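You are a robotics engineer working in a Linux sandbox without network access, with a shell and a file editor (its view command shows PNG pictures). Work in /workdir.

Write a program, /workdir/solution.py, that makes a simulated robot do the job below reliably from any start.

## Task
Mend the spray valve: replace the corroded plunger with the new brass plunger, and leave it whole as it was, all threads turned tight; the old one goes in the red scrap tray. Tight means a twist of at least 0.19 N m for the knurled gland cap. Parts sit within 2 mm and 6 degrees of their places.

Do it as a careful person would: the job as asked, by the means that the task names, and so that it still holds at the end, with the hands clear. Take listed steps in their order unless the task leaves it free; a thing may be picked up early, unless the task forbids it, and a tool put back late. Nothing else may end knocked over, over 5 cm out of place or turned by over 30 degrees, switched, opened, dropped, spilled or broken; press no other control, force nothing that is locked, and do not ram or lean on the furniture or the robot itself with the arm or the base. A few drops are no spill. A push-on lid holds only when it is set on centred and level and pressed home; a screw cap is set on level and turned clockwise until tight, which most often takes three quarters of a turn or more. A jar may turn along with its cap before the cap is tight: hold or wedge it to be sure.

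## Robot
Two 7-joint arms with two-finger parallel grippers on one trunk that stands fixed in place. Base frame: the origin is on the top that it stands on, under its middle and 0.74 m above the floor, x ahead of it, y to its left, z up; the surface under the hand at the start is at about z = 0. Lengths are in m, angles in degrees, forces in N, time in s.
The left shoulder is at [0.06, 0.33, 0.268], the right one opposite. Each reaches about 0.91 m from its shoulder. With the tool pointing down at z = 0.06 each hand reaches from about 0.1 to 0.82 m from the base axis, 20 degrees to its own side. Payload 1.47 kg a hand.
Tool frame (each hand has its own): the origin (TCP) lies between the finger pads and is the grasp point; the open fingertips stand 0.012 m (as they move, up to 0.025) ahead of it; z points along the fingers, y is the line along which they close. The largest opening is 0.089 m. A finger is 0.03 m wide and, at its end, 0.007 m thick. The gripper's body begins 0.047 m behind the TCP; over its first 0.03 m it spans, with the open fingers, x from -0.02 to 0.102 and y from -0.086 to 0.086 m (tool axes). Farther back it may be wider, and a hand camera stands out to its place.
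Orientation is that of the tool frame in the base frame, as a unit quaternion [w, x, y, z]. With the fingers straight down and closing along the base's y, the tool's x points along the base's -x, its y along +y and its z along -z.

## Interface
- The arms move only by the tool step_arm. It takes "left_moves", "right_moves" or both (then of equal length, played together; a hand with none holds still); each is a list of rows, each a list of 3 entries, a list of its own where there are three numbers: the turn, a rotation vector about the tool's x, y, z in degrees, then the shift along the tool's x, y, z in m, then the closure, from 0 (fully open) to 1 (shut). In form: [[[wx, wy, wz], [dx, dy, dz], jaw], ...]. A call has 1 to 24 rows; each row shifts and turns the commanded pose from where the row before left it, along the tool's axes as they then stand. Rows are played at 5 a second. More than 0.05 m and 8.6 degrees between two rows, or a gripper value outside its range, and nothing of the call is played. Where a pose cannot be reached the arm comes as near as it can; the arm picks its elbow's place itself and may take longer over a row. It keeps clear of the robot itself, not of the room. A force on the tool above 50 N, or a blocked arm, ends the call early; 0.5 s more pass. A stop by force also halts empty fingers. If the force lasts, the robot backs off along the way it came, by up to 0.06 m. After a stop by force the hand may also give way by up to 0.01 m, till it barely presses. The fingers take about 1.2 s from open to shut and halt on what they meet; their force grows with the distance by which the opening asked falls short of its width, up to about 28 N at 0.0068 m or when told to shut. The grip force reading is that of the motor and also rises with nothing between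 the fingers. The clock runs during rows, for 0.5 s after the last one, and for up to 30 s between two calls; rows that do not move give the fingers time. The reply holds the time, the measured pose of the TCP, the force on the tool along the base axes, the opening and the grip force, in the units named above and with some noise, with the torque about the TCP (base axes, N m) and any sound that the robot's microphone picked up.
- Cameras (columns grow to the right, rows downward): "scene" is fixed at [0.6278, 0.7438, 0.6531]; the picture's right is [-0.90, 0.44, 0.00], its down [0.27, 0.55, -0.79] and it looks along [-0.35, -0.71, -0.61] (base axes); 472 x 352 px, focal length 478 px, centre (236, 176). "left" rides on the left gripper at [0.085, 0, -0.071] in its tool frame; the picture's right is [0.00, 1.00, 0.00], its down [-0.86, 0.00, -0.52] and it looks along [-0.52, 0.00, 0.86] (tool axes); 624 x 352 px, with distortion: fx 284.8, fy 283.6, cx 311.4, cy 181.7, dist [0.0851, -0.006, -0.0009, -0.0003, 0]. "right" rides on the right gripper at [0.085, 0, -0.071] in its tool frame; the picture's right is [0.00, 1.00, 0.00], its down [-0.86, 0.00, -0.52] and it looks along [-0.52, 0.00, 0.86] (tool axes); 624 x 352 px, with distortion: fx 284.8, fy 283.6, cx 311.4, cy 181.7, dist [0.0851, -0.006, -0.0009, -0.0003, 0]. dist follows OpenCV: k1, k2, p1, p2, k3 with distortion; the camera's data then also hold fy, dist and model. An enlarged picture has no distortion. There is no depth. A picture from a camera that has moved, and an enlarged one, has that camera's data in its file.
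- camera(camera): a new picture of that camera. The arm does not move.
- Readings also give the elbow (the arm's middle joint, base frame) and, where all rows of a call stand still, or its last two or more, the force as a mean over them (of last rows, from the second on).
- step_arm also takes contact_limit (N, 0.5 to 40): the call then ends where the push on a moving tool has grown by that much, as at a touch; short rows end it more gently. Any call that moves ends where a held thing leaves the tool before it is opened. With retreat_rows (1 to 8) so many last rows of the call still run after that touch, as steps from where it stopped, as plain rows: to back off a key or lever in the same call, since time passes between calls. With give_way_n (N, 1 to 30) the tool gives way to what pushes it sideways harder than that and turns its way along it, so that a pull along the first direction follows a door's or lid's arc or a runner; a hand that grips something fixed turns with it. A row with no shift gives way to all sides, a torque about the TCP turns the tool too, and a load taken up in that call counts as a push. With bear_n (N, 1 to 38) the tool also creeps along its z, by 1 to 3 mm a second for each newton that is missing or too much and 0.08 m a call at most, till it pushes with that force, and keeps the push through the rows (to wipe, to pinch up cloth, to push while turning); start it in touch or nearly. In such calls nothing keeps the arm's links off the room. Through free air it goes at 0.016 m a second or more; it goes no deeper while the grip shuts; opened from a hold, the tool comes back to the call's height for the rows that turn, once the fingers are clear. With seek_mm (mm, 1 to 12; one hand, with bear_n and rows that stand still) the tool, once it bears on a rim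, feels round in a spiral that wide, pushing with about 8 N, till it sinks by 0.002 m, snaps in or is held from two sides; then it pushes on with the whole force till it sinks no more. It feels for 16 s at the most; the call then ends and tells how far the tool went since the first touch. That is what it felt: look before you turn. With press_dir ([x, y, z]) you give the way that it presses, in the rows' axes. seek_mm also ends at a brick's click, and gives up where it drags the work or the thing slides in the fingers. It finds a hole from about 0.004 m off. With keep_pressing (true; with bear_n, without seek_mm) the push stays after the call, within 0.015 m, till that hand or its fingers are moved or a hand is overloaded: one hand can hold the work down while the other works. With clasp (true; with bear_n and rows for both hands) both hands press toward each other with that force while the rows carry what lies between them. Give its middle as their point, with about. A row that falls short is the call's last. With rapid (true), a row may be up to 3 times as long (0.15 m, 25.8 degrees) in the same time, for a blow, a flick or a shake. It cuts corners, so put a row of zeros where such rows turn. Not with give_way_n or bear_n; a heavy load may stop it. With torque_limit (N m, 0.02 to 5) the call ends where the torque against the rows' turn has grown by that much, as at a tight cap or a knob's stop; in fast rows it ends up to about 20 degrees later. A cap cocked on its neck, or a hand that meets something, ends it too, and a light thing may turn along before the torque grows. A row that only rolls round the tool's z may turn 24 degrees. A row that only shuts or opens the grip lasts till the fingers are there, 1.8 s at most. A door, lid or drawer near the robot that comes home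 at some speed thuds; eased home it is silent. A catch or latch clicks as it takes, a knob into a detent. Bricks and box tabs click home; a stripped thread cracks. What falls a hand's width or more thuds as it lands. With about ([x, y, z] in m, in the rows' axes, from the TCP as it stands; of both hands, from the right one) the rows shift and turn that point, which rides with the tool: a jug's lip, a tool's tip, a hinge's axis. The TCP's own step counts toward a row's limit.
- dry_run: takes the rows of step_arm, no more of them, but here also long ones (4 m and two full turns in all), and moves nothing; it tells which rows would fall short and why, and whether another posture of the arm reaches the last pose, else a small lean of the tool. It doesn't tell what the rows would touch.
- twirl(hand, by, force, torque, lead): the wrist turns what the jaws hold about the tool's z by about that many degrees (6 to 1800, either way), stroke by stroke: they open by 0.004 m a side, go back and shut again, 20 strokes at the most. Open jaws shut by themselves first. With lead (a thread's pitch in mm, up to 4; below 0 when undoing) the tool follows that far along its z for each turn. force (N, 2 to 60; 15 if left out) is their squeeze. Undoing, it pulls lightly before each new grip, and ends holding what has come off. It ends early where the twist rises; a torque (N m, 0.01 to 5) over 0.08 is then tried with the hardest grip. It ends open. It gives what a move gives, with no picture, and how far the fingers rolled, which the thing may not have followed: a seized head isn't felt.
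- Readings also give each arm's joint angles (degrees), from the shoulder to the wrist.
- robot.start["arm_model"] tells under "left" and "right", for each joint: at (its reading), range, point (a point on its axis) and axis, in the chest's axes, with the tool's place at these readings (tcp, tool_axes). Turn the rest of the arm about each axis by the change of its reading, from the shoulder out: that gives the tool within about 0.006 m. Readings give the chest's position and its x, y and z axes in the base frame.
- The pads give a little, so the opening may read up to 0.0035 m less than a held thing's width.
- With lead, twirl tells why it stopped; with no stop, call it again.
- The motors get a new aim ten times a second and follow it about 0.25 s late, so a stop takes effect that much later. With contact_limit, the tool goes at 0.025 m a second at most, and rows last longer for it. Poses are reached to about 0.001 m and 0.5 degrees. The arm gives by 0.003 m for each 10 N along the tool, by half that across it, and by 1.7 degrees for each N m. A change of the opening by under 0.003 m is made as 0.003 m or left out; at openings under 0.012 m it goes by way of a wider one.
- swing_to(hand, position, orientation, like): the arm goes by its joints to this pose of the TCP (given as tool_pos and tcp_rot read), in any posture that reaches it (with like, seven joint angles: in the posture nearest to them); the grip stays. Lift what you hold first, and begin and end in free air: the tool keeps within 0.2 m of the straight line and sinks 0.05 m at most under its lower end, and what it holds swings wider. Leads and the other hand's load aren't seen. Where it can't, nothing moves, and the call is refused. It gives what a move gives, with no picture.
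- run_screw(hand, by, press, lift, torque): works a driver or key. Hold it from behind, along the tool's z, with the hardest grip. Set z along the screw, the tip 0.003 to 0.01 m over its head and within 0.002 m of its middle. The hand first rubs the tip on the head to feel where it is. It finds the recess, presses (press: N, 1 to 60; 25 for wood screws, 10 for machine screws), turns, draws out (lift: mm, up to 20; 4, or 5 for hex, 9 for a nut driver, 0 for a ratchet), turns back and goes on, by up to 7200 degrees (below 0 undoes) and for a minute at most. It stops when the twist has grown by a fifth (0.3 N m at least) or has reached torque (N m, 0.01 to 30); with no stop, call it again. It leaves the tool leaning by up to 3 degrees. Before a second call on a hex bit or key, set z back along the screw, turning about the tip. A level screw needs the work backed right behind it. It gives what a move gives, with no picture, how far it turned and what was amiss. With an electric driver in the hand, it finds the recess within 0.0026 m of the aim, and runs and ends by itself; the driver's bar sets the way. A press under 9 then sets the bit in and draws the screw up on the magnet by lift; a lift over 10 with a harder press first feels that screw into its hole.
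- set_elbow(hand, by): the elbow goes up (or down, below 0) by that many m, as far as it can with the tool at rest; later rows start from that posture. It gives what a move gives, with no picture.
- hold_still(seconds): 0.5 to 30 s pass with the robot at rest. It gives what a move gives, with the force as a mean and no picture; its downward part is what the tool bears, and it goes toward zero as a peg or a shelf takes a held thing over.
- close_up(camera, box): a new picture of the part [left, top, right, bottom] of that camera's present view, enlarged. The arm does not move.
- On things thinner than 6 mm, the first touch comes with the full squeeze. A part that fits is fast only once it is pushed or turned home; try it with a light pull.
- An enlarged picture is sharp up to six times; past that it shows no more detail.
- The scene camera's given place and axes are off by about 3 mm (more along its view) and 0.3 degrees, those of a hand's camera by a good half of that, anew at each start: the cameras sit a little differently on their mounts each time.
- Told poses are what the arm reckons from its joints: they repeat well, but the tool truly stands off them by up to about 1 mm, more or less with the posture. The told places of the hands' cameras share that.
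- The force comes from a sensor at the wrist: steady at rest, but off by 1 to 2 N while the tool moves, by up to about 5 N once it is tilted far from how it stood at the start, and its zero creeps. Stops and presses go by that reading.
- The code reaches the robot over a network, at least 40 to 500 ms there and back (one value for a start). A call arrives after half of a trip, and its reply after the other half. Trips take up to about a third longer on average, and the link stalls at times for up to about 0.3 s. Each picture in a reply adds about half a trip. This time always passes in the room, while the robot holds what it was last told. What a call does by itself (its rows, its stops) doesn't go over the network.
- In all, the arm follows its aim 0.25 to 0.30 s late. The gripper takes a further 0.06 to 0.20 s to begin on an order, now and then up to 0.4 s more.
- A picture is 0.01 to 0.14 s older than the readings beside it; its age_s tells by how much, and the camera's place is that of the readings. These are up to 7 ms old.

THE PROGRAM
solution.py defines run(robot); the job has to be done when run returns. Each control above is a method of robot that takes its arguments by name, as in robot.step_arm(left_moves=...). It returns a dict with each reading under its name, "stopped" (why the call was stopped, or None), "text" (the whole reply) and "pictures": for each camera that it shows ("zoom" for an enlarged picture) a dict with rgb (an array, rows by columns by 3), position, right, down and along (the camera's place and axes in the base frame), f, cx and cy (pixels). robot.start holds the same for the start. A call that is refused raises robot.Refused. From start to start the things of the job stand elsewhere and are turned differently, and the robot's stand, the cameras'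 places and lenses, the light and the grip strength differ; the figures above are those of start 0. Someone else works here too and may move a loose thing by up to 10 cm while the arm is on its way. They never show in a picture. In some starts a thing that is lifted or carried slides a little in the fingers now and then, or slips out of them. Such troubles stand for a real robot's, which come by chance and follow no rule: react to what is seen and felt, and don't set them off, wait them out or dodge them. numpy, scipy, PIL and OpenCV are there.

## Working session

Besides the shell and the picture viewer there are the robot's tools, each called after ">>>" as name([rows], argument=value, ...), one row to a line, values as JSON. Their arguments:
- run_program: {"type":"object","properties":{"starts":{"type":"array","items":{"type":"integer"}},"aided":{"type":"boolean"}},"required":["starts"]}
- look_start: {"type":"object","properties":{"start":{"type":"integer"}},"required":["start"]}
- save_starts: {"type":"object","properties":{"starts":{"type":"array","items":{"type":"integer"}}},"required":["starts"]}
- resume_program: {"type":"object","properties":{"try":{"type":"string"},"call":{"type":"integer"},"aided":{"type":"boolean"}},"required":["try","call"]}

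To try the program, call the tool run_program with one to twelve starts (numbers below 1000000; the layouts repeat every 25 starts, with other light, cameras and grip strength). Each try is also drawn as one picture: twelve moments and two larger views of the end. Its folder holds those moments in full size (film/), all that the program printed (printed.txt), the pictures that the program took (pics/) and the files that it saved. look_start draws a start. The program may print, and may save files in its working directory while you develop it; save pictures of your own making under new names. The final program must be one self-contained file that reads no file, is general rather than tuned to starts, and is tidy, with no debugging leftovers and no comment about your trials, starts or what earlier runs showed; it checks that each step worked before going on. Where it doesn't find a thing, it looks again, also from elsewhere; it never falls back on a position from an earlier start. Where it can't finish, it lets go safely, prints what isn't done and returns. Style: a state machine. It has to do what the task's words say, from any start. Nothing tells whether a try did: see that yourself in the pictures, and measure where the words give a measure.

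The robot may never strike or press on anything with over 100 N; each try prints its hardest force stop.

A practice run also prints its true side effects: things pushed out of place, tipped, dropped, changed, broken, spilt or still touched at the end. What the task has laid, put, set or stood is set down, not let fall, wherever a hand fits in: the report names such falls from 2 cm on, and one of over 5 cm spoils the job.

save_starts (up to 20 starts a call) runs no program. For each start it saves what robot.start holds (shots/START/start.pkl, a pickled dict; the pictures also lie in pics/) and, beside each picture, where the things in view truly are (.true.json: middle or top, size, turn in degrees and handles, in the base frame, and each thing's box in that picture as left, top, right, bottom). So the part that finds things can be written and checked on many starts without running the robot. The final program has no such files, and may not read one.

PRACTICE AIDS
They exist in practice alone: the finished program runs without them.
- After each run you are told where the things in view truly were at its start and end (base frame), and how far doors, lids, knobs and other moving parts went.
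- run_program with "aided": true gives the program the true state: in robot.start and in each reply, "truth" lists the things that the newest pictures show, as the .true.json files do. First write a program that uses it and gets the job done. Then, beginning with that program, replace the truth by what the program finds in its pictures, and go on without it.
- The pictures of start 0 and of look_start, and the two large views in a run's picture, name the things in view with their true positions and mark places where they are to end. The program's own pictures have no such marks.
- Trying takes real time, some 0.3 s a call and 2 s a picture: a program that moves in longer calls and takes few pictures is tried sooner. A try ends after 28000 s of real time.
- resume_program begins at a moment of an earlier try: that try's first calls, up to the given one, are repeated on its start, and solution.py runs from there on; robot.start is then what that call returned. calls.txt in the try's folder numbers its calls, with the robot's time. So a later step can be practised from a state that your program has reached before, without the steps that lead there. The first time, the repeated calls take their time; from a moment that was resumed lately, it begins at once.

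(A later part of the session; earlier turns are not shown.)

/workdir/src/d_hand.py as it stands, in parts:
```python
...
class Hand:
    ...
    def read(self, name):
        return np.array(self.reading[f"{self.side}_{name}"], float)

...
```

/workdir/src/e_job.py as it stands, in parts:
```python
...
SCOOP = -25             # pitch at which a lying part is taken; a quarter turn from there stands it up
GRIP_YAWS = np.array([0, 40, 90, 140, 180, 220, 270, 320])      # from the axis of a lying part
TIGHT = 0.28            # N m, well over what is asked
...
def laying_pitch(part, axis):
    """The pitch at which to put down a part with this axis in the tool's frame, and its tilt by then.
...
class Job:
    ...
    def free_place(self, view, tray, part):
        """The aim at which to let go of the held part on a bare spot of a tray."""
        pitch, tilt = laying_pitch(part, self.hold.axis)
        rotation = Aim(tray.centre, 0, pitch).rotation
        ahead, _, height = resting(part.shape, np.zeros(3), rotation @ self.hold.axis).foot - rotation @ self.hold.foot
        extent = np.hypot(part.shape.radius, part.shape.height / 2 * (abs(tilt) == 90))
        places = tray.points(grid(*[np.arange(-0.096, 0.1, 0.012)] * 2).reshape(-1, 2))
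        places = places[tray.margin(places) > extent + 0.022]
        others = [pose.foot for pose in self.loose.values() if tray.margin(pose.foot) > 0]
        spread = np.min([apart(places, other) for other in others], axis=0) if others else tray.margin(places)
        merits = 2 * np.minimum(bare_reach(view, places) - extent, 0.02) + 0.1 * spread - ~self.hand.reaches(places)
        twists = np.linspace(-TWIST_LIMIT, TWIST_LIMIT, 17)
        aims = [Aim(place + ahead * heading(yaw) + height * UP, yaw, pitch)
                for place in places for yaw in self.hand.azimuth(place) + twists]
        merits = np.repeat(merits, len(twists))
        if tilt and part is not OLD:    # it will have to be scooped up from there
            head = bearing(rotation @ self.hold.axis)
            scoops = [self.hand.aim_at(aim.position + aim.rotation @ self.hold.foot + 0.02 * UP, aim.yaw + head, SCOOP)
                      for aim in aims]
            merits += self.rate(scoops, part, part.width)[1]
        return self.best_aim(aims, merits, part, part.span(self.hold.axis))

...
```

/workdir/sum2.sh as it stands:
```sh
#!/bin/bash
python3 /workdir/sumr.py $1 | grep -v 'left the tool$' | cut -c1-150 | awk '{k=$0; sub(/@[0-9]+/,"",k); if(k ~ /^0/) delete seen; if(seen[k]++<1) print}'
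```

```bash
cd /workdir && cat dev/mc.py; grep -E '# (bench|tray)' runs/028_start94/log.txt | tail -4;  grep -E 'dry_run' runs/028_start94/log.txt | tail -4 | cut -c1-200; ls runs/028_start94/pics | tail -3
```

```text
# offline: how often is there a grip for a lying part anywhere near the valve?
exec(open('/workdir/dev/tl.py').read())
for f in 'c_things d_hand e_job'.split(): exec(open(f'/workdir/src/{f}.py').read())
class Rb: pass
rng=np.random.default_rng(1); res={}; ims=[]
for s in range(0,25,3):
    st=pickle.load(open(f'/workdir/shots/{s}/start.pkl','rb')); rb=Rb(); rb.start=st; job=Job(rb)
    T={}
    for f in glob.glob(f'/workdir/shots/{s}/pics/*.true.json'):
        j=json.load(open(f))
        for t in (j if isinstance(j,list) else j.get('things',j.get('truth',[]))): T[t['name']]=t
    try:
        c=lambda n,z: at_height(T[n]['centre'],z)
        job.valve=c('blue push cap',0); job.trays={'yellow':Rectangle(c('yellow parts tray',0.004),T['yellow parts tray']['yaw'],TRAY_SIZES['yellow'])}
        yaw=bearing(c('clamped spray head',0)-job.valve); job.plate=Rectangle(at_height(job.valve,PLATE_TOP)+PLATE_SHIFT*heading(yaw),yaw,PLATE_SIZE)
        job.leaflet=Rectangle(c('spray valve leaflet',0),T['spray valve leaflet']['yaw']+90,LEAFLET_SIZE)
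    except KeyError as e: print(s,e); continue
    job.hand=min(job.hands,key=lambda h:apart(h.arm.base,job.valve)); job.hand.can_follow=lambda a:True; job.route=lambda a:[a]
    im=np.zeros((600,600,3),np.uint8); ims.append(im)
    for part,stack in ((GLAND,WORN[:3]),(NEW,()),(BUSH,WORN[:2]),(CAP,WORN[:4]),(SPRING,WORN[:1])):
        job.stack=stack
        for k in range(25):
            p=job.floor_under(job.valve+rng.uniform(0.05,0.2)*heading(rng.uniform(0,360))); job.loose={}
            pose=resting(part.shape,p,heading(rng.uniform(0,360)))
            if part is NEW: pose=resting(part.shape,p,unit(pose.axis-0.08*UP))
            posts=job.obstacles(); P=pose.along(part.shape)
            if ((apart(P[:,None],posts[None])-posts[:,2]<part.width/2)&(posts[:,3]>p[2]+0.001)).any(): continue
            job.loose={part:pose}
            try:
                aim=job.grip_on(part); tips=aim.position[2]-tcp_over_tips(aim.yaw,aim.pitch)[2]
                way=min(abs(laying_pitch(part,w.axis@aim.rotation)[1]) for w in part.ways_up(pose))
                r=('right' if way==0 else 'lay')+('' if P[3][2]-tips>0.003 else '-shallow')
            except Hitch: r='none'
            q=lambda x: tuple((300+1200*(x-job.valve)[:2]).astype(int).tolist()); cv2.line(im,q(P[0]),q(P[-1]),{'n':(255,0,0),'r':(0,255,0),'l':(80,80,255)}[r[0]],3+3*(part is GLAND))
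            [cv2.circle(im,q(np.r_[u[:2],0]),max(1,int(u[2]*300)),(150,150,150),1) for u in job.obstacles(but=part)]
            res.setdefault(part.name,[]).append(r)
import collections
for k,v in res.items(): print(k,len(v),dict(collections.Counter(v)))
sheet(ims,3)
  # tray red [ 0.17  -0.027  0.004] 44.0 0.8204
  # bench 208.0 [0.575 0.019 0.   ] -46.8654 0.6553
  # tray yellow [0.478 0.358 0.004] 40.0 0.8234
  # tray red [ 0.17  -0.027  0.004] 44.0 0.8207
299 dry_run every row is in reach
301 dry_run every row is in reach
303 dry_run every row is in reach
305 dry_run every row is in reach
308_zoom.png
312_zoom.json
312_zoom.png
```

```bash
cd /workdir && sed -i 's/laying_pitch(part,w.axis@aim.rotation)/laying_pitch(part,settled(w.axis@aim.rotation))/' dev/mc.py && time python3 dev/mc.py
```

```text
0 'yellow parts tray'
12 'spray valve leaflet'
21 'yellow parts tray'
knurled gland cap 47 {'lay': 26, 'right': 13, 'none': 8}
new brass plunger 69 {'none': 6, 'lay': 41, 'right': 13, 'right-shallow': 2, 'lay-shallow': 7}
gland bush 95 {'right': 34, 'lay': 42, 'none': 15, 'right-shallow': 3, 'lay-shallow': 1}
blue push cap 90 {'right': 31, 'lay': 43, 'lay-shallow': 2, 'none': 11, 'right-shallow': 3}
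return spring 88 {'right': 40, 'lay': 24, 'none': 12, 'right-shallow': 3, 'lay-shallow': 9}
real	0m44.289s
user	0m41.928s
sys	0m1.054s
```

View /tmp/a.png

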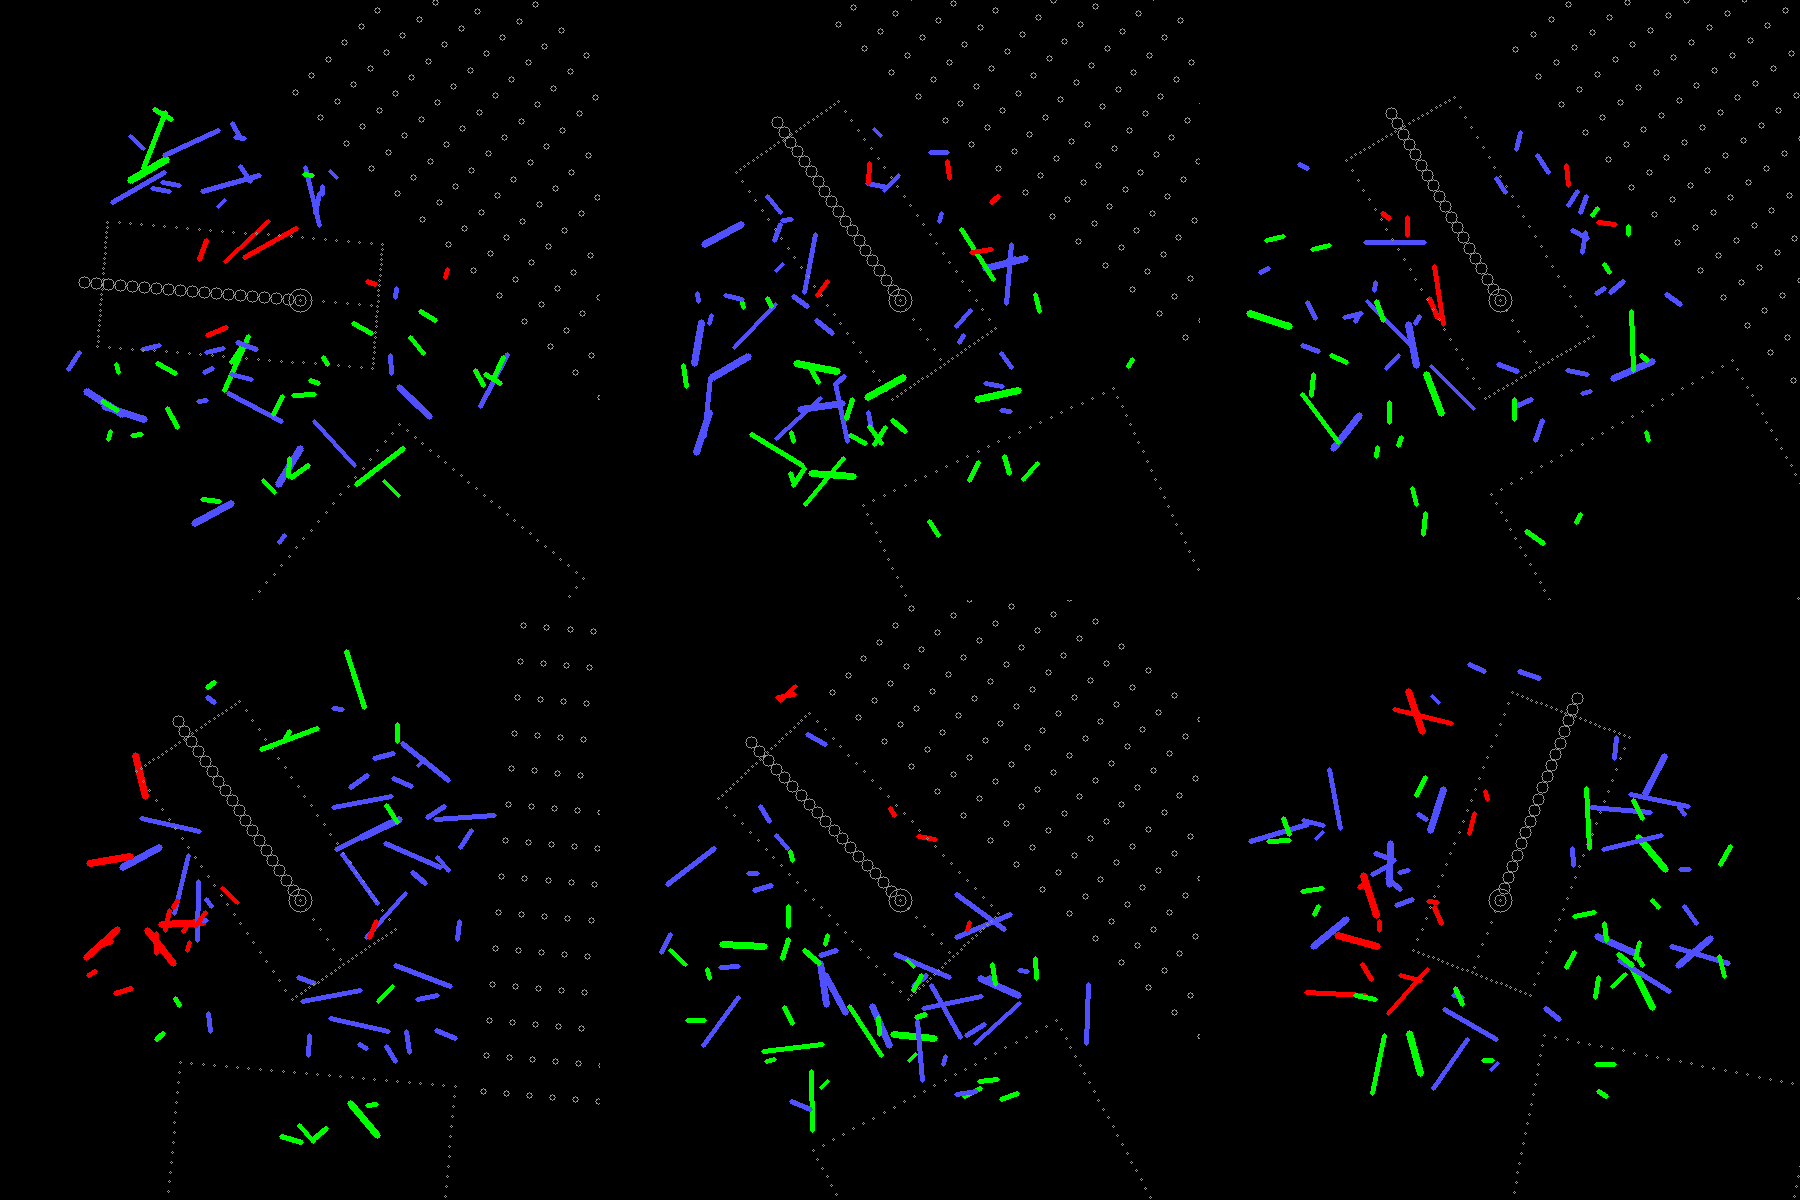

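```bash
cd /workdir && python3 - <<'E'
def sub(f,a,b):
    s=open(f).read(); assert s.count(a)==1,(f,a,s.count(a)); open(f,'w').write(s.replace(a,b))
J='src/e_job.py'
sub(J,'''        pitch, tilt = laying_pitch(part, self.hold.axis)
''','''        pitch, tilt = laying_pitch(part, self.hold.axis)
        pitch -= np.clip(pitch - 45, 0, LEAN)
''')
sub(J,'''GRIP_YAWS =''','''LEAN = 12               # from which a part rights itself; that keeps a steeply pitched hand off the tray's rim
GRIP_YAWS =''')
E
sed -i "s/^_P_DROP, _MAX_DROPS, _ONLY = .*/_P_DROP, _MAX_DROPS, _ONLY = 0.4, 1, ('return spring', 'gland bush', 'new brass plunger', 'knurled gland cap')/" dev/inject.py; ./mk.sh dev/inject.py; grep -E '^!!|# (study|aim|grip)|T return' runs/028_start73/log.txt | cut -c1-130 | sed -n '/INJECT return/,$p' | awk 'NR<8 || /no way/ || /0\.[3-9][0-9]*$/' | head -20
```

```text
1600 solution.py
!! INJECT return spring [0.4267, 0.2472, 0.166]
!! set_down: the held thing left the tool
      T return spring [-0.095, 0.688, -0.733] 90 58.0
      T return spring [-0.089, 0.697, -0.733] 90 -122.0
      T return spring [-0.078, 0.715, -0.733] 90 58.0
  # study return spring [0.5357 0.413  0.0077] tilt 26 -97 0.12314396
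  # study return spring [0.4135 0.226  0.0079] tilt 71 -139 0.18027188
  # study return spring [0.3921 0.0178 0.0131] tilt 14 -33 0.3980861
!! pick_up: there is no way for the hand to take or leave the return spring
!! pick_up: there is no way for the hand to take or leave the return spring
!! pick_up: there is no way for the hand to take or leave the return spring
!! pick_up: there is no way for the hand to take or leave the return spring
!! pick_up: there is no way for the hand to take or leave the return spring
!! pick_up: there is no way for the hand to take or leave the return spring
!! pick_up: there is no way for the hand to take or leave the return spring
!! pick_up: there is no way for the hand to take or leave the return spring
!! pick_up: there is no way for the hand to take or leave the return spring
```

>>> run_program(starts=[97,98,99,100,101,102,103,104,105,106,107,108], aided=true)

```text
start 97: the program ran to its end; ended at 458 s after 325 calls; force stops 0; side effects: none; picture: runs/029_start97/film.png
truly, at the start (base frame, m): clamped spray head middle [0.377, -0.184, 0.041], turned -63.0 degrees; new brass plunger middle [0.425, 0.072, 0.035], turned -98.0 degrees; blue push cap middle [0.354, -0.14, 0.129], turned -63.0 degrees; knurled gland cap middle [0.354, -0.14, 0.094], turned -63.0 degrees; valve scrap top [0.34, -0.4, 0.004], turned -90.0 degrees; red scrap tray middle [0.34, -0.4, 0.007], turned -90.0 degrees; yellow parts tray middle [0.366, 0.121, 0.007], turned -98.0 degrees; spray valve leaflet middle [0.609, -0.15, 0.133], turned -90.0 degrees; insulating tape middle [0.62, -0.57, 0.01], turned -90.0 degrees
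truly, at the end (base frame, m): clamped spray head middle [0.377, -0.184, 0.041], turned -63.0 degrees; new brass plunger middle [0.354, -0.14, 0.101], turned -91.0 degrees; blue push cap middle [0.354, -0.14, 0.129], turned -66.0 degrees; knurled gland cap middle [0.354, -0.14, 0.094], turned 108.0 degrees; corroded plunger middle [0.353, -0.401, 0.035], turned -69.0 degrees; valve scrap top [0.34, -0.4, 0.004], turned -90.0 degrees; red scrap tray middle [0.34, -0.4, 0.007], turned -90.0 degrees; spray valve leaflet middle [0.609, -0.15, 0.133], turned -90.0 degrees; insulating tape middle [0.62, -0.57, 0.01], turned -90.0 degrees
The valve is mended and the corroded plunger is in the scrap tray.

start 98: the program ran to its end; ended at 586 s after 408 calls; force stops 0; side effects: none; picture: runs/029_start98/film.png
truly, at the start (base frame, m): clamped spray head middle [0.334, 0.122, 0.041], turned -139.0 degrees; new brass plunger middle [0.504, 0.29, 0.035], turned -144.0 degrees; blue push cap middle [0.371, 0.154, 0.129], turned -139.0 degrees; knurled gland cap middle [0.371, 0.154, 0.094], turned -139.0 degrees; valve scrap top [0.17, -0.028, 0.004], turned -135.0 degrees; spray valve leaflet middle [0.53, 0.006, 0.133], turned -145.0 degrees; yellow parts tray middle [0.498, 0.366, 0.007], turned -144.0 degrees
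truly, at the end (base frame, m): clamped spray head middle [0.334, 0.121, 0.041], turned -139.0 degrees; blue push cap middle [0.372, 0.154, 0.129], turned -82.0 degrees; knurled gland cap middle [0.371, 0.154, 0.094], turned 138.0 degrees; corroded plunger middle [0.187, -0.045, 0.035], turned -139.0 degrees; valve scrap top [0.17, -0.028, 0.004], turned -135.0 degrees; red scrap tray middle [0.17, -0.028, 0.007], turned -135.0 degrees; spray valve leaflet middle [0.53, 0.006, 0.133], turned -145.0 degrees; insulating tape middle [0.247, -0.346, 0.01], turned -135.0 degrees
The valve is mended and the corroded plunger is in the scrap tray.

start 99: the program ran to its end; ended at 461 s after 322 calls; force stops 0; side effects: none; picture: runs/029_start99/film.png
truly, at the start (base frame, m): clamped spray head middle [0.251, -0.135, 0.041], turned -70.0 degrees; new brass plunger middle [0.435, 0.118, 0.035], turned -79.0 degrees; blue push cap middle [0.233, -0.088, 0.129], turned -70.0 degrees; knurled gland cap middle [0.233, -0.088, 0.094], turned -70.0 degrees; valve scrap top [0.34, -0.35, 0.004], turned -90.0 degrees; spray valve leaflet middle [0.609, -0.1, 0.133], turned -90.0 degrees; yellow parts tray middle [0.364, 0.145, 0.007], turned -79.0 degrees; red scrap tray middle [0.34, -0.35, 0.007], turned -90.0 degrees; insulating tape middle [0.62, -0.52, 0.01], turned -90.0 degrees
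truly, at the end (base frame, m): clamped spray head middle [0.251, -0.135, 0.041], turned -70.0 degrees; new brass plunger middle [0.233, -0.088, 0.101], turned -77.0 degrees; blue push cap middle [0.233, -0.088, 0.129], turned -76.0 degrees; knurled gland cap middle [0.233, -0.088, 0.094], turned 47.0 degrees; corroded plunger middle [0.352, -0.35, 0.035], turned -69.0 degrees; valve scrap top [0.34, -0.35, 0.004], turned -90.0 degrees; red scrap tray middle [0.34, -0.35, 0.007], turned -90.0 degrees; spray valve leaflet middle [0.609, -0.1, 0.133], turned -90.0 degrees; insulating tape middle [0.62, -0.52, 0.01], turned -90.0 degrees
The valve is mended and the corroded plunger is in the scrap tray.

start 100: the program ran to its end; ended at 477 s after 357 calls; force stops 0; side effects: none; picture: runs/029_start100/film.png
truly, at the start (base frame, m): clamped spray head middle [0.351, 0.125, 0.041], turned -143.0 degrees; new brass plunger middle [0.554, 0.271, 0.035], turned -125.0 degrees; blue push cap middle [0.391, 0.155, 0.129], turned -143.0 degrees; knurled gland cap middle [0.391, 0.155, 0.094], turned -143.0 degrees; valve scrap top [0.17, -0.028, 0.004], turned -135.0 degrees; spray valve leaflet middle [0.572, 0.012, 0.133], turned -136.0 degrees; yellow parts tray middle [0.524, 0.341, 0.007], turned -125.0 degrees
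truly, at the end (base frame, m): clamped spray head middle [0.351, 0.125, 0.041], turned -143.0 degrees; blue push cap middle [0.392, 0.155, 0.129], turned -109.0 degrees; knurled gland cap middle [0.391, 0.155, 0.094], turned 139.0 degrees; corroded plunger middle [0.187, -0.044, 0.035], turned 115.0 degrees; valve scrap top [0.17, -0.028, 0.004], turned -135.0 degrees; red scrap tray middle [0.17, -0.028, 0.007], turned -135.0 degrees; insulating tape middle [0.247, -0.346, 0.01], turned -135.0 degrees; spray valve leaflet middle [0.572, 0.012, 0.133], turned -136.0 degrees
The valve is mended and the corroded plunger is in the scrap tray.

start 101: the program ran to its end; ended at 587 s after 456 calls; force stops 0; side effects: none; picture: runs/029_start101/film.png
truly, at the start (base frame, m): clamped spray head middle [0.349, 0.112, 0.041], turned -149.0 degrees; new brass plunger middle [0.534, 0.298, 0.035], turned -123.0 degrees; blue push cap middle [0.392, 0.138, 0.129], turned -149.0 degrees; knurled gland cap middle [0.392, 0.138, 0.094], turned -149.0 degrees; valve scrap top [0.17, -0.028, 0.004], turned -135.0 degrees; spray valve leaflet middle [0.534, -0.007, 0.133], turned -136.0 degrees; yellow parts tray middle [0.501, 0.367, 0.007], turned -123.0 degrees
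truly, at the end (base frame, m): clamped spray head middle [0.349, 0.112, 0.041], turned -149.0 degrees; return spring middle [0.392, 0.138, 0.091], turned -146.0 degrees; gland bush middle [0.391, 0.138, 0.107], turned -144.0 degrees; blue push cap middle [0.392, 0.138, 0.129], turned -156.0 degrees; knurled gland cap middle [0.392, 0.138, 0.094], turned 143.0 degrees; corroded plunger middle [0.196, -0.052, 0.035], turned 171.0 degrees; valve scrap top [0.17, -0.028, 0.004], turned -135.0 degrees; red scrap tray middle [0.17, -0.028, 0.007], turned -135.0 degrees; spray valve leaflet middle [0.534, -0.007, 0.133], turned -136.0 degrees; insulating tape middle [0.248, -0.346, 0.01], turned -135.0 degrees
The valve is mended and the corroded plunger is in the scrap tray.

start 102: the program ran to its end; ended at 860 s after 562 calls; force stops 0; side effects: none; picture: runs/029_start102/film.png
truly, at the start (base frame, m): clamped spray head middle [0.278, 0.154, 0.041], turned -170.0 degrees; new brass plunger middle [0.48, 0.282, 0.035], turned -167.0 degrees; blue push cap middle [0.327, 0.162, 0.129], turned -170.0 degrees; knurled gland cap middle [0.327, 0.162, 0.094], turned -170.0 degrees; valve scrap top [0.17, -0.028, 0.004], turned -135.0 degrees; spray valve leaflet middle [0.548, -0.013, 0.133], turned -134.0 degrees; yellow parts tray middle [0.503, 0.355, 0.007], turned -167.0 degrees; red scrap tray middle [0.17, -0.028, 0.007], turned -135.0 degrees
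truly, at the end (base frame, m): clamped spray head middle [0.278, 0.154, 0.041], turned -170.0 degrees; new brass plunger middle [0.327, 0.163, 0.101], turned 175.0 degrees; return spring middle [0.327, 0.162, 0.091], turned -173.0 degrees; gland bush middle [0.327, 0.162, 0.107], turned -176.0 degrees; blue push cap middle [0.327, 0.162, 0.129], turned -132.0 degrees; knurled gland cap middle [0.327, 0.163, 0.094], turned 106.0 degrees; corroded plunger middle [0.187, -0.044, 0.035], turned -148.0 degrees; valve scrap top [0.17, -0.028, 0.004], turned -135.0 degrees; red scrap tray middle [0.17, -0.028, 0.007], turned -135.0 degrees; insulating tape middle [0.247, -0.346, 0.01], turned -135.0 degrees; spray valve leaflet middle [0.548, -0.013, 0.133], turned -134.0 degrees
The valve is mended and the corroded plunger is in the scrap tray.

start 103: the program ran to its end; ended at 610 s after 390 calls; force stops 0; side effects: none; picture: runs/029_start103/film.png
truly, at the start (base frame, m): clamped spray head middle [0.329, 0.121, 0.041], turned -175.0 degrees; new brass plunger middle [0.476, 0.306, 0.035], turned -140.0 degrees; blue push cap middle [0.379, 0.125, 0.129], turned -175.0 degrees; knurled gland cap middle [0.379, 0.125, 0.094], turned -175.0 degrees; valve scrap top [0.17, -0.028, 0.004], turned -135.0 degrees; spray valve leaflet middle [0.592, 0.032, 0.133], turned -135.0 degrees; yellow parts tray middle [0.465, 0.381, 0.007], turned -140.0 degrees
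truly, at the end (base frame, m): clamped spray head middle [0.329, 0.121, 0.041], turned -175.0 degrees; blue push cap middle [0.379, 0.125, 0.129], turned -120.0 degrees; knurled gland cap middle [0.379, 0.125, 0.094], turned -154.0 degrees; corroded plunger middle [0.188, -0.044, 0.035], turned 174.0 degrees; valve scrap top [0.17, -0.028, 0.004], turned -135.0 degrees; red scrap tray middle [0.17, -0.028, 0.007], turned -135.0 degrees; insulating tape middle [0.248, -0.346, 0.01], turned -135.0 degrees; spray valve leaflet middle [0.592, 0.032, 0.133], turned -135.0 degrees
The valve is mended and the corroded plunger is in the scrap tray.

start 104: the program ran to its end; ended at 487 s after 318 calls; force stops 0; side effects: none; picture: runs/029_start104/film.png
truly, at the start (base frame, m): clamped spray head middle [0.404, -0.135, 0.041], turned -99.0 degrees; new brass plunger middle [0.416, 0.086, 0.035], turned -101.0 degrees; blue push cap middle [0.412, -0.085, 0.129], turned -99.0 degrees; knurled gland cap middle [0.412, -0.085, 0.094], turned -99.0 degrees; valve scrap top [0.34, -0.35, 0.004], turned -90.0 degrees; spray valve leaflet middle [0.605, -0.079, 0.133], turned -90.0 degrees; red scrap tray middle [0.34, -0.35, 0.007], turned -90.0 degrees; insulating tape middle [0.62, -0.52, 0.01], turned -90.0 degrees; yellow parts tray middle [0.36, 0.138, 0.007], turned -101.0 degrees
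truly, at the end (base frame, m): clamped spray head middle [0.404, -0.135, 0.041], turned -100.0 degrees; new brass plunger middle [0.412, -0.086, 0.101], turned -102.0 degrees; blue push cap middle [0.412, -0.085, 0.129], turned -104.0 degrees; knurled gland cap middle [0.412, -0.085, 0.094], turned 137.0 degrees; corroded plunger middle [0.329, -0.35, 0.035], turned -129.0 degrees; valve scrap top [0.34, -0.35, 0.004], turned -90.0 degrees; red scrap tray middle [0.34, -0.35, 0.007], turned -90.0 degrees; insulating tape middle [0.62, -0.52, 0.01], turned -90.0 degrees; spray valve leaflet middle [0.605, -0.079, 0.133], turned -90.0 degrees
The valve is mended and the corroded plunger is in the scrap tray.

start 105: the program ran to its end; ended at 452 s after 320 calls; force stops 0; side effects: none; picture: runs/029_start105/film.png
truly, at the start (base frame, m): clamped spray head middle [0.348, 0.105, 0.041], turned -106.0 degrees; new brass plunger middle [0.515, 0.231, 0.035], turned -133.0 degrees; blue push cap middle [0.362, 0.153, 0.129], turned -106.0 degrees; knurled gland cap middle [0.362, 0.153, 0.094], turned -106.0 degrees; valve scrap top [0.17, -0.028, 0.004], turned -135.0 degrees; spray valve leaflet middle [0.55, -0.009, 0.133], turned -136.0 degrees; red scrap tray middle [0.17, -0.028, 0.007], turned -135.0 degrees; yellow parts tray middle [0.495, 0.305, 0.007], turned -133.0 degrees
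truly, at the end (base frame, m): clamped spray head middle [0.348, 0.105, 0.041], turned -106.0 degrees; blue push cap middle [0.362, 0.153, 0.129], turned -35.0 degrees; knurled gland cap middle [0.362, 0.153, 0.094], turned 178.0 degrees; corroded plunger middle [0.188, -0.047, 0.035], turned -80.0 degrees; valve scrap top [0.17, -0.028, 0.004], turned -135.0 degrees; red scrap tray middle [0.17, -0.028, 0.007], turned -135.0 degrees; insulating tape middle [0.248, -0.346, 0.01], turned -135.0 degrees; spray valve leaflet middle [0.55, -0.009, 0.133], turned -136.0 degrees
The valve is mended and the corroded plunger is in the scrap tray.

start 106: the program ran to its end; ended at 488 s after 329 calls; force stops 0; side effects: none; picture: runs/029_start106/film.png
truly, at the start (base frame, m): clamped spray head middle [0.332, 0.115, 0.041], turned -124.0 degrees; new brass plunger middle [0.52, 0.307, 0.035], turned -115.0 degrees; blue push cap middle [0.361, 0.157, 0.129], turned -124.0 degrees; knurled gland cap middle [0.361, 0.157, 0.094], turned -124.0 degrees; valve scrap top [0.17, -0.028, 0.004], turned -135.0 degrees; spray valve leaflet middle [0.53, -0.004, 0.133], turned -138.0 degrees; yellow parts tray middle [0.477, 0.37, 0.007], turned -115.0 degrees
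truly, at the end (base frame, m): clamped spray head middle [0.332, 0.115, 0.041], turned -124.0 degrees; blue push cap middle [0.36, 0.157, 0.129], turned -120.0 degrees; knurled gland cap middle [0.361, 0.157, 0.094], turned 156.0 degrees; corroded plunger middle [0.187, -0.046, 0.035], turned -110.0 degrees; valve scrap top [0.17, -0.028, 0.004], turned -135.0 degrees; red scrap tray middle [0.17, -0.028, 0.007], turned -135.0 degrees; spray valve leaflet middle [0.53, -0.004, 0.133], turned -138.0 degrees; insulating tape middle [0.248, -0.346, 0.01], turned -135.0 degrees
The valve is mended and the corroded plunger is in the scrap tray.

start 107: the program ran to its end; ended at 502 s after 381 calls; force stops 0; side effects: none; picture: runs/029_start107/film.png
truly, at the start (base frame, m): clamped spray head middle [0.414, -0.17, 0.041], turned -93.0 degrees; new brass plunger middle [0.44, 0.089, 0.035], turned -84.0 degrees; blue push cap middle [0.416, -0.12, 0.129], turned -93.0 degrees; knurled gland cap middle [0.416, -0.12, 0.094], turned -93.0 degrees; valve scrap top [0.34, -0.4, 0.004], turned -90.0 degrees; red scrap tray middle [0.34, -0.4, 0.007], turned -90.0 degrees; spray valve leaflet middle [0.609, -0.15, 0.133], turned -90.0 degrees; insulating tape middle [0.62, -0.57, 0.01], turned -90.0 degrees; yellow parts tray middle [0.371, 0.121, 0.007], turned -84.0 degrees
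truly, at the end (base frame, m): clamped spray head middle [0.414, -0.17, 0.041], turned -93.0 degrees; new brass plunger middle [0.416, -0.12, 0.101], turned -86.0 degrees; blue push cap middle [0.416, -0.12, 0.129], turned -85.0 degrees; knurled gland cap middle [0.416, -0.12, 0.094], turned 46.0 degrees; corroded plunger middle [0.352, -0.4, 0.035], turned -97.0 degrees; valve scrap top [0.34, -0.4, 0.004], turned -90.0 degrees; red scrap tray middle [0.34, -0.4, 0.007], turned -90.0 degrees; spray valve leaflet middle [0.609, -0.15, 0.133], turned -90.0 degrees; insulating tape middle [0.62, -0.57, 0.01], turned -90.0 degrees
The valve is mended and the corroded plunger is in the scrap tray.

start 108: the program ran to its end; ended at 481 s after 321 calls; force stops 0; side effects: none; picture: runs/029_start108/film.png
truly, at the start (base frame, m): clamped spray head middle [0.302, 0.153, 0.041], turned -144.0 degrees; new brass plunger middle [0.487, 0.303, 0.035], turned -130.0 degrees; blue push cap middle [0.343, 0.183, 0.129], turned -144.0 degrees; knurled gland cap middle [0.343, 0.183, 0.094], turned -144.0 degrees; valve scrap top [0.17, -0.028, 0.004], turned -135.0 degrees; spray valve leaflet middle [0.57, 0.039, 0.133], turned -127.0 degrees; red scrap tray middle [0.17, -0.028, 0.007], turned -135.0 degrees
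truly, at the end (base frame, m): clamped spray head middle [0.302, 0.153, 0.041], turned -144.0 degrees; blue push cap middle [0.343, 0.182, 0.129], turned -119.0 degrees; knurled gland cap middle [0.343, 0.182, 0.094], turned 9.0 degrees; corroded plunger middle [0.187, -0.044, 0.035], turned 114.0 degrees; valve scrap top [0.17, -0.028, 0.004], turned -135.0 degrees; red scrap tray middle [0.17, -0.028, 0.007], turned -135.0 degrees; insulating tape middle [0.247, -0.346, 0.01], turned -135.0 degrees; spray valve leaflet middle [0.57, 0.039, 0.133], turned -127.0 degrees
The valve is mended and the corroded plunger is in the scrap tray.
```

```bash
cd /workdir && ls && wc -l src/*.py && cat mk.sh && ./sum2.sh 029 | tail -80
```

```text
ctx.py
dev
drops.py
lst.py
mk.sh
mont.py
pics
runs
shots
show.sh
solution.py
src
start0
sum2.sh
sumr.py
  135 src/a_head.py
  140 src/b_view.py
  280 src/c_things.py
  280 src/d_hand.py
  655 src/e_job.py
 1490 total
#!/bin/bash
cd /workdir; cat src/[a-z]_*.py dev/wrap.py "$@" > solution.py; python3 -m pyflakes solution.py 2>/dev/null | head; python3 -c "import ast;ast.parse(open('solution.py').read())"; wc -l solution.py
029_start97 calls 325 OK
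      @98 !! INJECT knurled gland cap [0.3222, 0.0722, 0.1361]
      slide new brass plunger 22 23 23 23 22 22 19 tilt 2.0
029_start98 calls 408 OK
      @90 !! INJECT knurled gland cap [0.4669, 0.3152, 0.1509]
      slide knurled gland cap 10 10 10 7 7 7 8 tilt 152.0
      slide knurled gland cap 20 17 24 tilt 65.0
029_start99 calls 322 OK
      @93 !! INJECT knurled gland cap [0.3669, 0.1458, 0.136]
      @212 STOP the right tool went since the first touch: [0.0001, -0.0005, -0.0098] stopped in row 2 (right hand): it s
      slide return spring 21 21 21 21 21 21 19 20 19 tilt 0.0
      slide knurled gland cap 23 23 23 24 23 23 23 24 24 24 23 23 23 23 23 tilt 3.0
029_start100 calls 357 OK
      @120 !! INJECT gland bush [0.4941, 0.318, 0.0555]
029_start101 calls 456 OK
      @95 !! INJECT knurled gland cap [0.5022, 0.3657, 0.1368]
      @214 !! pick_up: the new brass plunger has slipped out
      @290 [pick_up  1] return spring moved [0.427 0.355 0.015]->[0.476 0.345 0.015] tilt 0
      @292 !! pick_up: the fingers missed the return spring
      @309 !! pick_up: the return spring is not where it was
      slide return spring 20 20 20 18 18 18 tilt 0.0
      slide gland bush 22 23 21 21 21 21 tilt 0.0
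029_start102 calls 562 OK
      @92 [set_down knurled gland cap 3] new brass plunger moved [0.48  0.282 0.035]->[0.508 0.282 0.012] tilt 97
      @93 !! INJECT knurled gland cap [0.5063, 0.3548, 0.1372]
      @210 !! pick_up: the new brass plunger is not where it was
      @465 STOP stopped in row 2 (left hand): the held thing left the tool; the commanded pose is now the measured one
      @465 !! put_on: stopped in row 2 (left hand): the held thing left the tool; the commanded pose is now the measured one
      slide new brass plunger 30 26 tilt 73.0
      slide knurled gland cap 19 19 20 19 19 19 19 19 16 tilt 90.0
      slide knurled gland cap 17 19 16 24 tilt 90.0
      slide knurled gland cap 24 24 24 24 23 24 24 24 24 25 24 23 25 24 24 24 tilt 0.0
029_start103 calls 390 OK
      @90 !! INJECT knurled gland cap [0.4552, 0.3501, 0.1445]
      slide knurled gland cap 9 8 12 13 12 12 16 tilt 180.0
      slide knurled gland cap 23 23 23 25 tilt 65.0
029_start104 calls 318 OK
      @93 !! INJECT knurled gland cap [0.3657, 0.136, 0.1361]
029_start105 calls 320 OK
      @112 !! INJECT gland bush [0.4501, 0.2538, 0.1373]
      @205 STOP the left tool went since the first touch: [-0.0005, -0.0002, -0.0099] stopped in row 2 (left hand): it sa
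      slide gland bush 24 23 23 23 24 23 23 23 tilt 180.0
      slide knurled gland cap 24 24 25 25 25 25 24 24 24 24 24 24 24 27 25 25 25 25 tilt 0.0
029_start106 calls 329 OK
      @148 !! INJECT return spring [0.4799, 0.3685, 0.1221]
029_start107 calls 381 OK
      @93 !! INJECT knurled gland cap [0.374, 0.1221, 0.1363]
      @301 [pick_up  4] blue push cap moved [0.303 0.112 0.013]->[0.321 0.067 0.013] tilt 1
      @302 [pick_up  4] blue push cap moved [0.321 0.067 0.013]->[0.324 0.059 0.013] tilt 0
      @303 !! pick_up: the fingers missed the blue push cap
      @320 !! pick_up: the blue push cap is not where it was
029_start108 calls 321 OK
      @113 !! INJECT gland bush [0.4032, 0.2792, 0.1564]
```

```bash
cd /workdir && cp -r src /tmp/src_029 && cat src/a_head.py src/b_view.py
```

```text
"""Mends the spray valve: strips it, scraps the corroded plunger and rebuilds it round the new one.

Lengths are in metres and angles in degrees, unless a name or a comment says otherwise.
"""
import functools
import itertools
from contextlib import suppress
from dataclasses import dataclass

import cv2
import numpy as np
from scipy import ndimage
from scipy.spatial import KDTree
from scipy.spatial.transform import Rotation

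MM = 0.001
EAST, NORTH, UP = np.eye(3)


# ---------------------------------------------------------------- geometry

def unit(vector):
    return vector / np.linalg.norm(vector, axis=-1, keepdims=True)


def at_height(point, z):
    return np.array([point[0], point[1], z])


def apart(a, b):
    """Distance on the level between two points, or two arrays of points."""
    return np.linalg.norm(np.asarray(a)[..., :2] - np.asarray(b)[..., :2], axis=-1)


def bearing(vector):
    return np.degrees(np.arctan2(vector[1], vector[0]))


def heading(angle):
    angle = np.radians(angle)
    return np.stack([np.cos(angle), np.sin(angle), np.zeros_like(angle)], axis=-1)


def wrap(angle):
    return (angle + 180) % 360 - 180


def turn(axis, angle):
    return Rotation.from_rotvec(np.asarray(axis) * angle, degrees=True).as_matrix()


def angle_between(a, b):
    return np.degrees(np.arccos(np.clip(unit(a) @ unit(b), -1, 1)))


def frame_along(axis, side):
    """The rotation whose z is the given axis and whose x is turned to the given side."""
    across = unit(np.cross(axis, side))
    return np.column_stack([np.cross(across, axis), across, axis])


def grid(*ranges):
    """All combinations of the values in the ranges, as an array with one more dimension."""
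    return np.stack(np.meshgrid(*ranges, indexing="ij"), axis=-1)


def polygon(corners, count):
    """Points and tangents along the sides of a closed polygon, so many to a side."""
    ends = np.roll(corners, -1, axis=0)
    points = np.linspace(corners, ends, count, endpoint=False, axis=1)
    return points.reshape(-1, 3), np.repeat(unit(ends - corners), count, axis=0)


def peaks(scores, count, size=3):
    """Indices of the highest local maxima of an array, best first."""
    found = np.argwhere(scores == ndimage.maximum_filter(scores, size=size))
    return [tuple(index) for index in found[np.argsort(-scores[tuple(found.T)])][:count]]


class Shape:
    """A solid of revolution, from its half section: (radius, height, shows as an edge) in mm."""

    CELL = 0.1 * MM

    def __init__(self, *sections):
        self.sections = [np.array(section, float) * [MM, MM, 1] for section in sections]
        self.corners = np.vstack(self.sections)[:, :2]
        self.radius, self.height = self.corners.max(axis=0)
        self.solid = np.zeros((int(self.height / self.CELL) + 3, int(self.radius / self.CELL) + 3), np.uint8)
        for section in self.sections:
            cv2.fillPoly(self.solid, [np.round(section[:, :2] / self.CELL).astype(np.int32)], 1)
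        self.solid[0] = 0
        self.solid = cv2.erode(self.solid, np.ones((5, 5), np.uint8))

    def on(self, other, height):
        """This shape standing at a height above the foot of another, as one shape."""
        raised = [section + [0, height, 0] for section in self.sections]
        return Shape(*[section / [MM, MM, 1] for section in other.sections + raised])

    def contains(self, points):
        rows = (points[..., 2] / self.CELL).astype(int).clip(0, self.solid.shape[0] - 1)
        columns = (np.hypot(points[..., 0], points[..., 1]) / self.CELL).astype(int)
        return self.solid[rows, columns.clip(0, self.solid.shape[1] - 1)] > 0

    @functools.cache
    def outline(self, distance, height, spacing):
        """Points and tangents of the edges that are seen from a place along x, all in the shape's frame."""
        points, tangents = [], []
        for section in self.sections:
            slopes = np.roll(section[:, :2], -1, axis=0) - section[:, :2]
            normals = unit(slopes)[:, ::-1] * [1, -1]
            for i, (radius, z, sharp) in enumerate(section):
                if radius == 0:
                    continue
                angles = np.linspace(-180, 180, int(2 * np.pi * radius / spacing), endpoint=False)
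                outward = distance * np.cos(np.radians(angles)) - radius
                before, after = (n[0] * outward + n[1] * (height - z) > 0 for n in normals[[i - 1, i]])
                angles = angles[before | after if sharp else before ^ after]
                points.append(radius * heading(angles) + z * UP)
                tangents.append(heading(angles + 90))
                limb = (radius * normals[i, 0] - normals[i, 1] * (height - z), distance * normals[i, 0])
                if abs(limb[0]) < abs(limb[1]):
                    count = int(np.linalg.norm(slopes[i]) / spacing)
                    for sign in (-1, 1):
                        out = heading(sign * np.degrees(np.arccos(limb[0] / limb[1])))
                        along = slopes[i, 0] * out + slopes[i, 1] * UP
                        points.append(radius * out + z * UP + np.outer((np.arange(count) + 0.5) / max(count, 1), along))
                        tangents.append(np.tile(unit(along), (count, 1)))
        points, tangents = np.vstack(points), np.vstack(tangents)
        towards_eye = unit((distance, 0, height) - points)
        rays = points[:, None] + towards_eye[:, None] * np.arange(0.5 * MM, 0.08, 0.7 * MM)[:, None]
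        seen = ~self.contains(rays).any(axis=1)
        return points[seen], tangents[seen]


# ---------------------------------------------------------------- pictures

class View:
    """A picture together with the place and the lens of its camera."""

    def __init__(self, picture, gains=1.0, tcp=None, mount=None):
        """A hand's camera is placed by the TCP and by its mount, which is its way from there in its own axes."""
        self.rgb = (picture["rgb"] * gains).astype(np.float32)
        self.axes = np.array([picture[key] for key in ("right", "down", "along")], float)
        self.eye = np.array(picture["position"], float) if tcp is None else tcp + mount @ self.axes
        self.focal = np.array([picture["f"], picture.get("fy", picture["f"])])
        self.centre = np.array([picture["cx"], picture["cy"]]) - 0.5
        self.distortion = picture.get("dist", (0, 0))[:2]
        self.size = np.array(self.rgb.shape[1::-1])
        self.tensors = {}

    def project(self, points):
        local = self.axes @ points.reshape(-1, 3).T - (self.axes @ self.eye)[:, None]
        plane = local[:2] / np.maximum(local[2], MM)
        if any(self.distortion):
            square = np.minimum(plane[0] ** 2 + plane[1] ** 2, 4)
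            plane *= 1 + square * (self.distortion[0] + square * self.distortion[1])
        return (plane * self.focal[:, None] + self.centre[:, None]).T.reshape(*points.shape[:-1], 2)

    def sample(self, image, points):
        """The image's values at the places of the points; zero outside it."""
        pixels = self.project(points).astype(np.float32, order="C").reshape(-1, points.shape[-2], 2)
        values = np.concatenate([cv2.remap(image, pixels[i:i + 30000], None, cv2.INTER_LINEAR)
                                 for i in range(0, len(pixels), 30000)])
        return values.reshape(points.shape[:-1] + image.shape[2:])

    def gradient_tensor(self, blur):
        """The products of the picture's slopes, summed over its colours; the blur is in pixels."""
        smooth = cv2.GaussianBlur(np.log(self.rgb + 15), (0, 0), blur)
        gx, gy = (cv2.Sobel(smooth, -1, *order, ksize=1, scale=blur / 2) for order in ((1, 0), (0, 1)))
        return np.dstack([cv2.transform(product, np.ones((1, 3))) for product in (gx * gx, gx * gy, gy * gy)])

    def edge_strength(self, blur):
        tensor = self.gradient_tensor(blur)
        return np.sqrt(tensor[..., 0] + tensor[..., 2])

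    def edge_match(self, points, tangents, moves, blur):
        """How well the picture's edges follow an outline (0 to 1), for each displacement of its points."""
        along = unit(self.project(points + 0.1 * MM * tangents) - self.project(points)).astype(np.float32)
        if blur not in self.tensors:
            scale = self.focal[0] / max(np.mean((points - self.eye) @ self.axes[2]), 0.05)
            self.tensors[blur] = self.gradient_tensor(max(blur * scale, 0.9))
        xx, xy, yy = np.moveaxis(self.sample(self.tensors[blur], points + moves), -1, 0)
        lengthwise = xx * along[:, 0] ** 2 + 2 * xy * along[:, 0] * along[:, 1] + yy * along[:, 1] ** 2
        across, lengthwise = np.sqrt(np.abs(xx + yy - lengthwise)), np.sqrt(np.abs(lengthwise))
        return ((across - lengthwise) / (across + 0.06)).mean(axis=-1)


@dataclass
class Pose:
    """Where a shape is: the middle of its foot, its axis, and how well a picture bears that out."""
    foot: np.ndarray
    axis: np.ndarray = None
    score: float = 0.0

    def __post_init__(self):
        self.axis = UP if self.axis is None else self.axis

    def at(self, height):
        return self.foot + height * self.axis

    def along(self, shape):
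        """Some points along the shape's axis."""
        return self.at(shape.height * np.linspace(0.1, 0.9, 5)[:, None])

    def flipped(self, shape):
        return Pose(self.at(shape.height), -self.axis, self.score)

    @property
    def upright(self):
        return bool(self.axis[2] > 0.995)


def underside(shape, axis):
    """How far a shape with this axis reaches down from its foot."""
    return -(shape.corners @ [-np.hypot(axis[0], axis[1]), axis[2]]).min()


def resting(shape, place, axis=UP):
    """The pose in which a shape rests on the floor with its middle over a place."""
    return Pose(at_height(place - axis * shape.height / 2, place[2] + underside(shape, axis)), axis)


def seen_outline(view, shape, pose, spacing=MM):
    frame = frame_along(pose.axis, view.eye - pose.foot)
    distance, _, height = ((view.eye - pose.foot) @ frame).round(2)
    points, tangents = shape.outline(distance, height, spacing)
    return pose.foot + points @ frame.T, tangents @ frame.T


def support(views, shape, pose, blur, par=0.15):
    """How much speaks for a shape at a pose: each bit of its outline that matches better than par counts for it."""
    outlines = [seen_outline(view, shape, pose) for view in views]
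    return sum(len(points) * (view.edge_match(points, tangents, 0, blur) - par)
               for view, (points, tangents) in zip(views, outlines))


def search_step(views, shape, pose, shifts, swivels, counts, step, keep):
    """The best poses on a grid round a pose; a swivel's step moves the shape's ends by about one step."""
    middle, arm = pose.at(shape.height / 2), max(shape.height / 2, shape.radius)
    amounts = grid(*[step * np.arange(-count, count + 1) for count in counts])
    scores = 0
    for view in views:
        points, tangents = seen_outline(view, shape, pose, max(MM, 1.5 * step))
        fields = [np.broadcast_to(shift, points.shape) for shift in shifts]
        fields += [np.cross(swivel, points - middle) / arm for swivel in swivels]
        scores += view.edge_match(points, tangents, np.tensordot(amounts, fields, 1), 0.6 * step) / len(views)
    found = []
    for index in peaks(scores, keep):
        shift = amounts[index][:len(shifts)] @ np.reshape(shifts, (-1, 3))
        swivel = amounts[index][len(shifts):] @ np.reshape(swivels, (-1, 3)) / arm
        axis = Rotation.from_rotvec(swivel).apply(pose.axis)
        found.append(Pose(middle + shift - axis * shape.height / 2, axis, float(scores[index])))
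    return found


def fit(views, shape, guess, span, shifts=(EAST, NORTH), step=0.8 * MM, keep=4):
    """The pose within a span of the guess at which a shape's outline best follows the pictures' edges."""
    counts = np.broadcast_to(np.ceil(np.divide(span, step)).astype(int), len(shifts))
    poses = search_step(views, shape, guess, shifts, (), counts, step, keep)
    while step > 0.11 * MM:
        step /= 2
        poses = [search_step(views, shape, pose, shifts, (), [2] * len(shifts), step, 1)[0] for pose in poses]
        poses = sorted(poses, key=lambda pose: -pose.score)[:max(1, len(poses) - 1)]
    return poses[0]


def fit_freely(views, shape, pose):
    """Like fit, for a shape that may also be higher, lower or differently tilted than guessed."""
    for step in MM * np.array([1.6, 1.6, 0.8, 0.8, 0.8, 0.4, 0.4, 0.2, 0.2]):
        swivels = frame_along(pose.axis, views[0].eye - pose.foot).T[:2]
        pose = search_step(views, shape, pose, np.eye(3), swivels, [1] * 5, step, 1)[0]
    return pose
```

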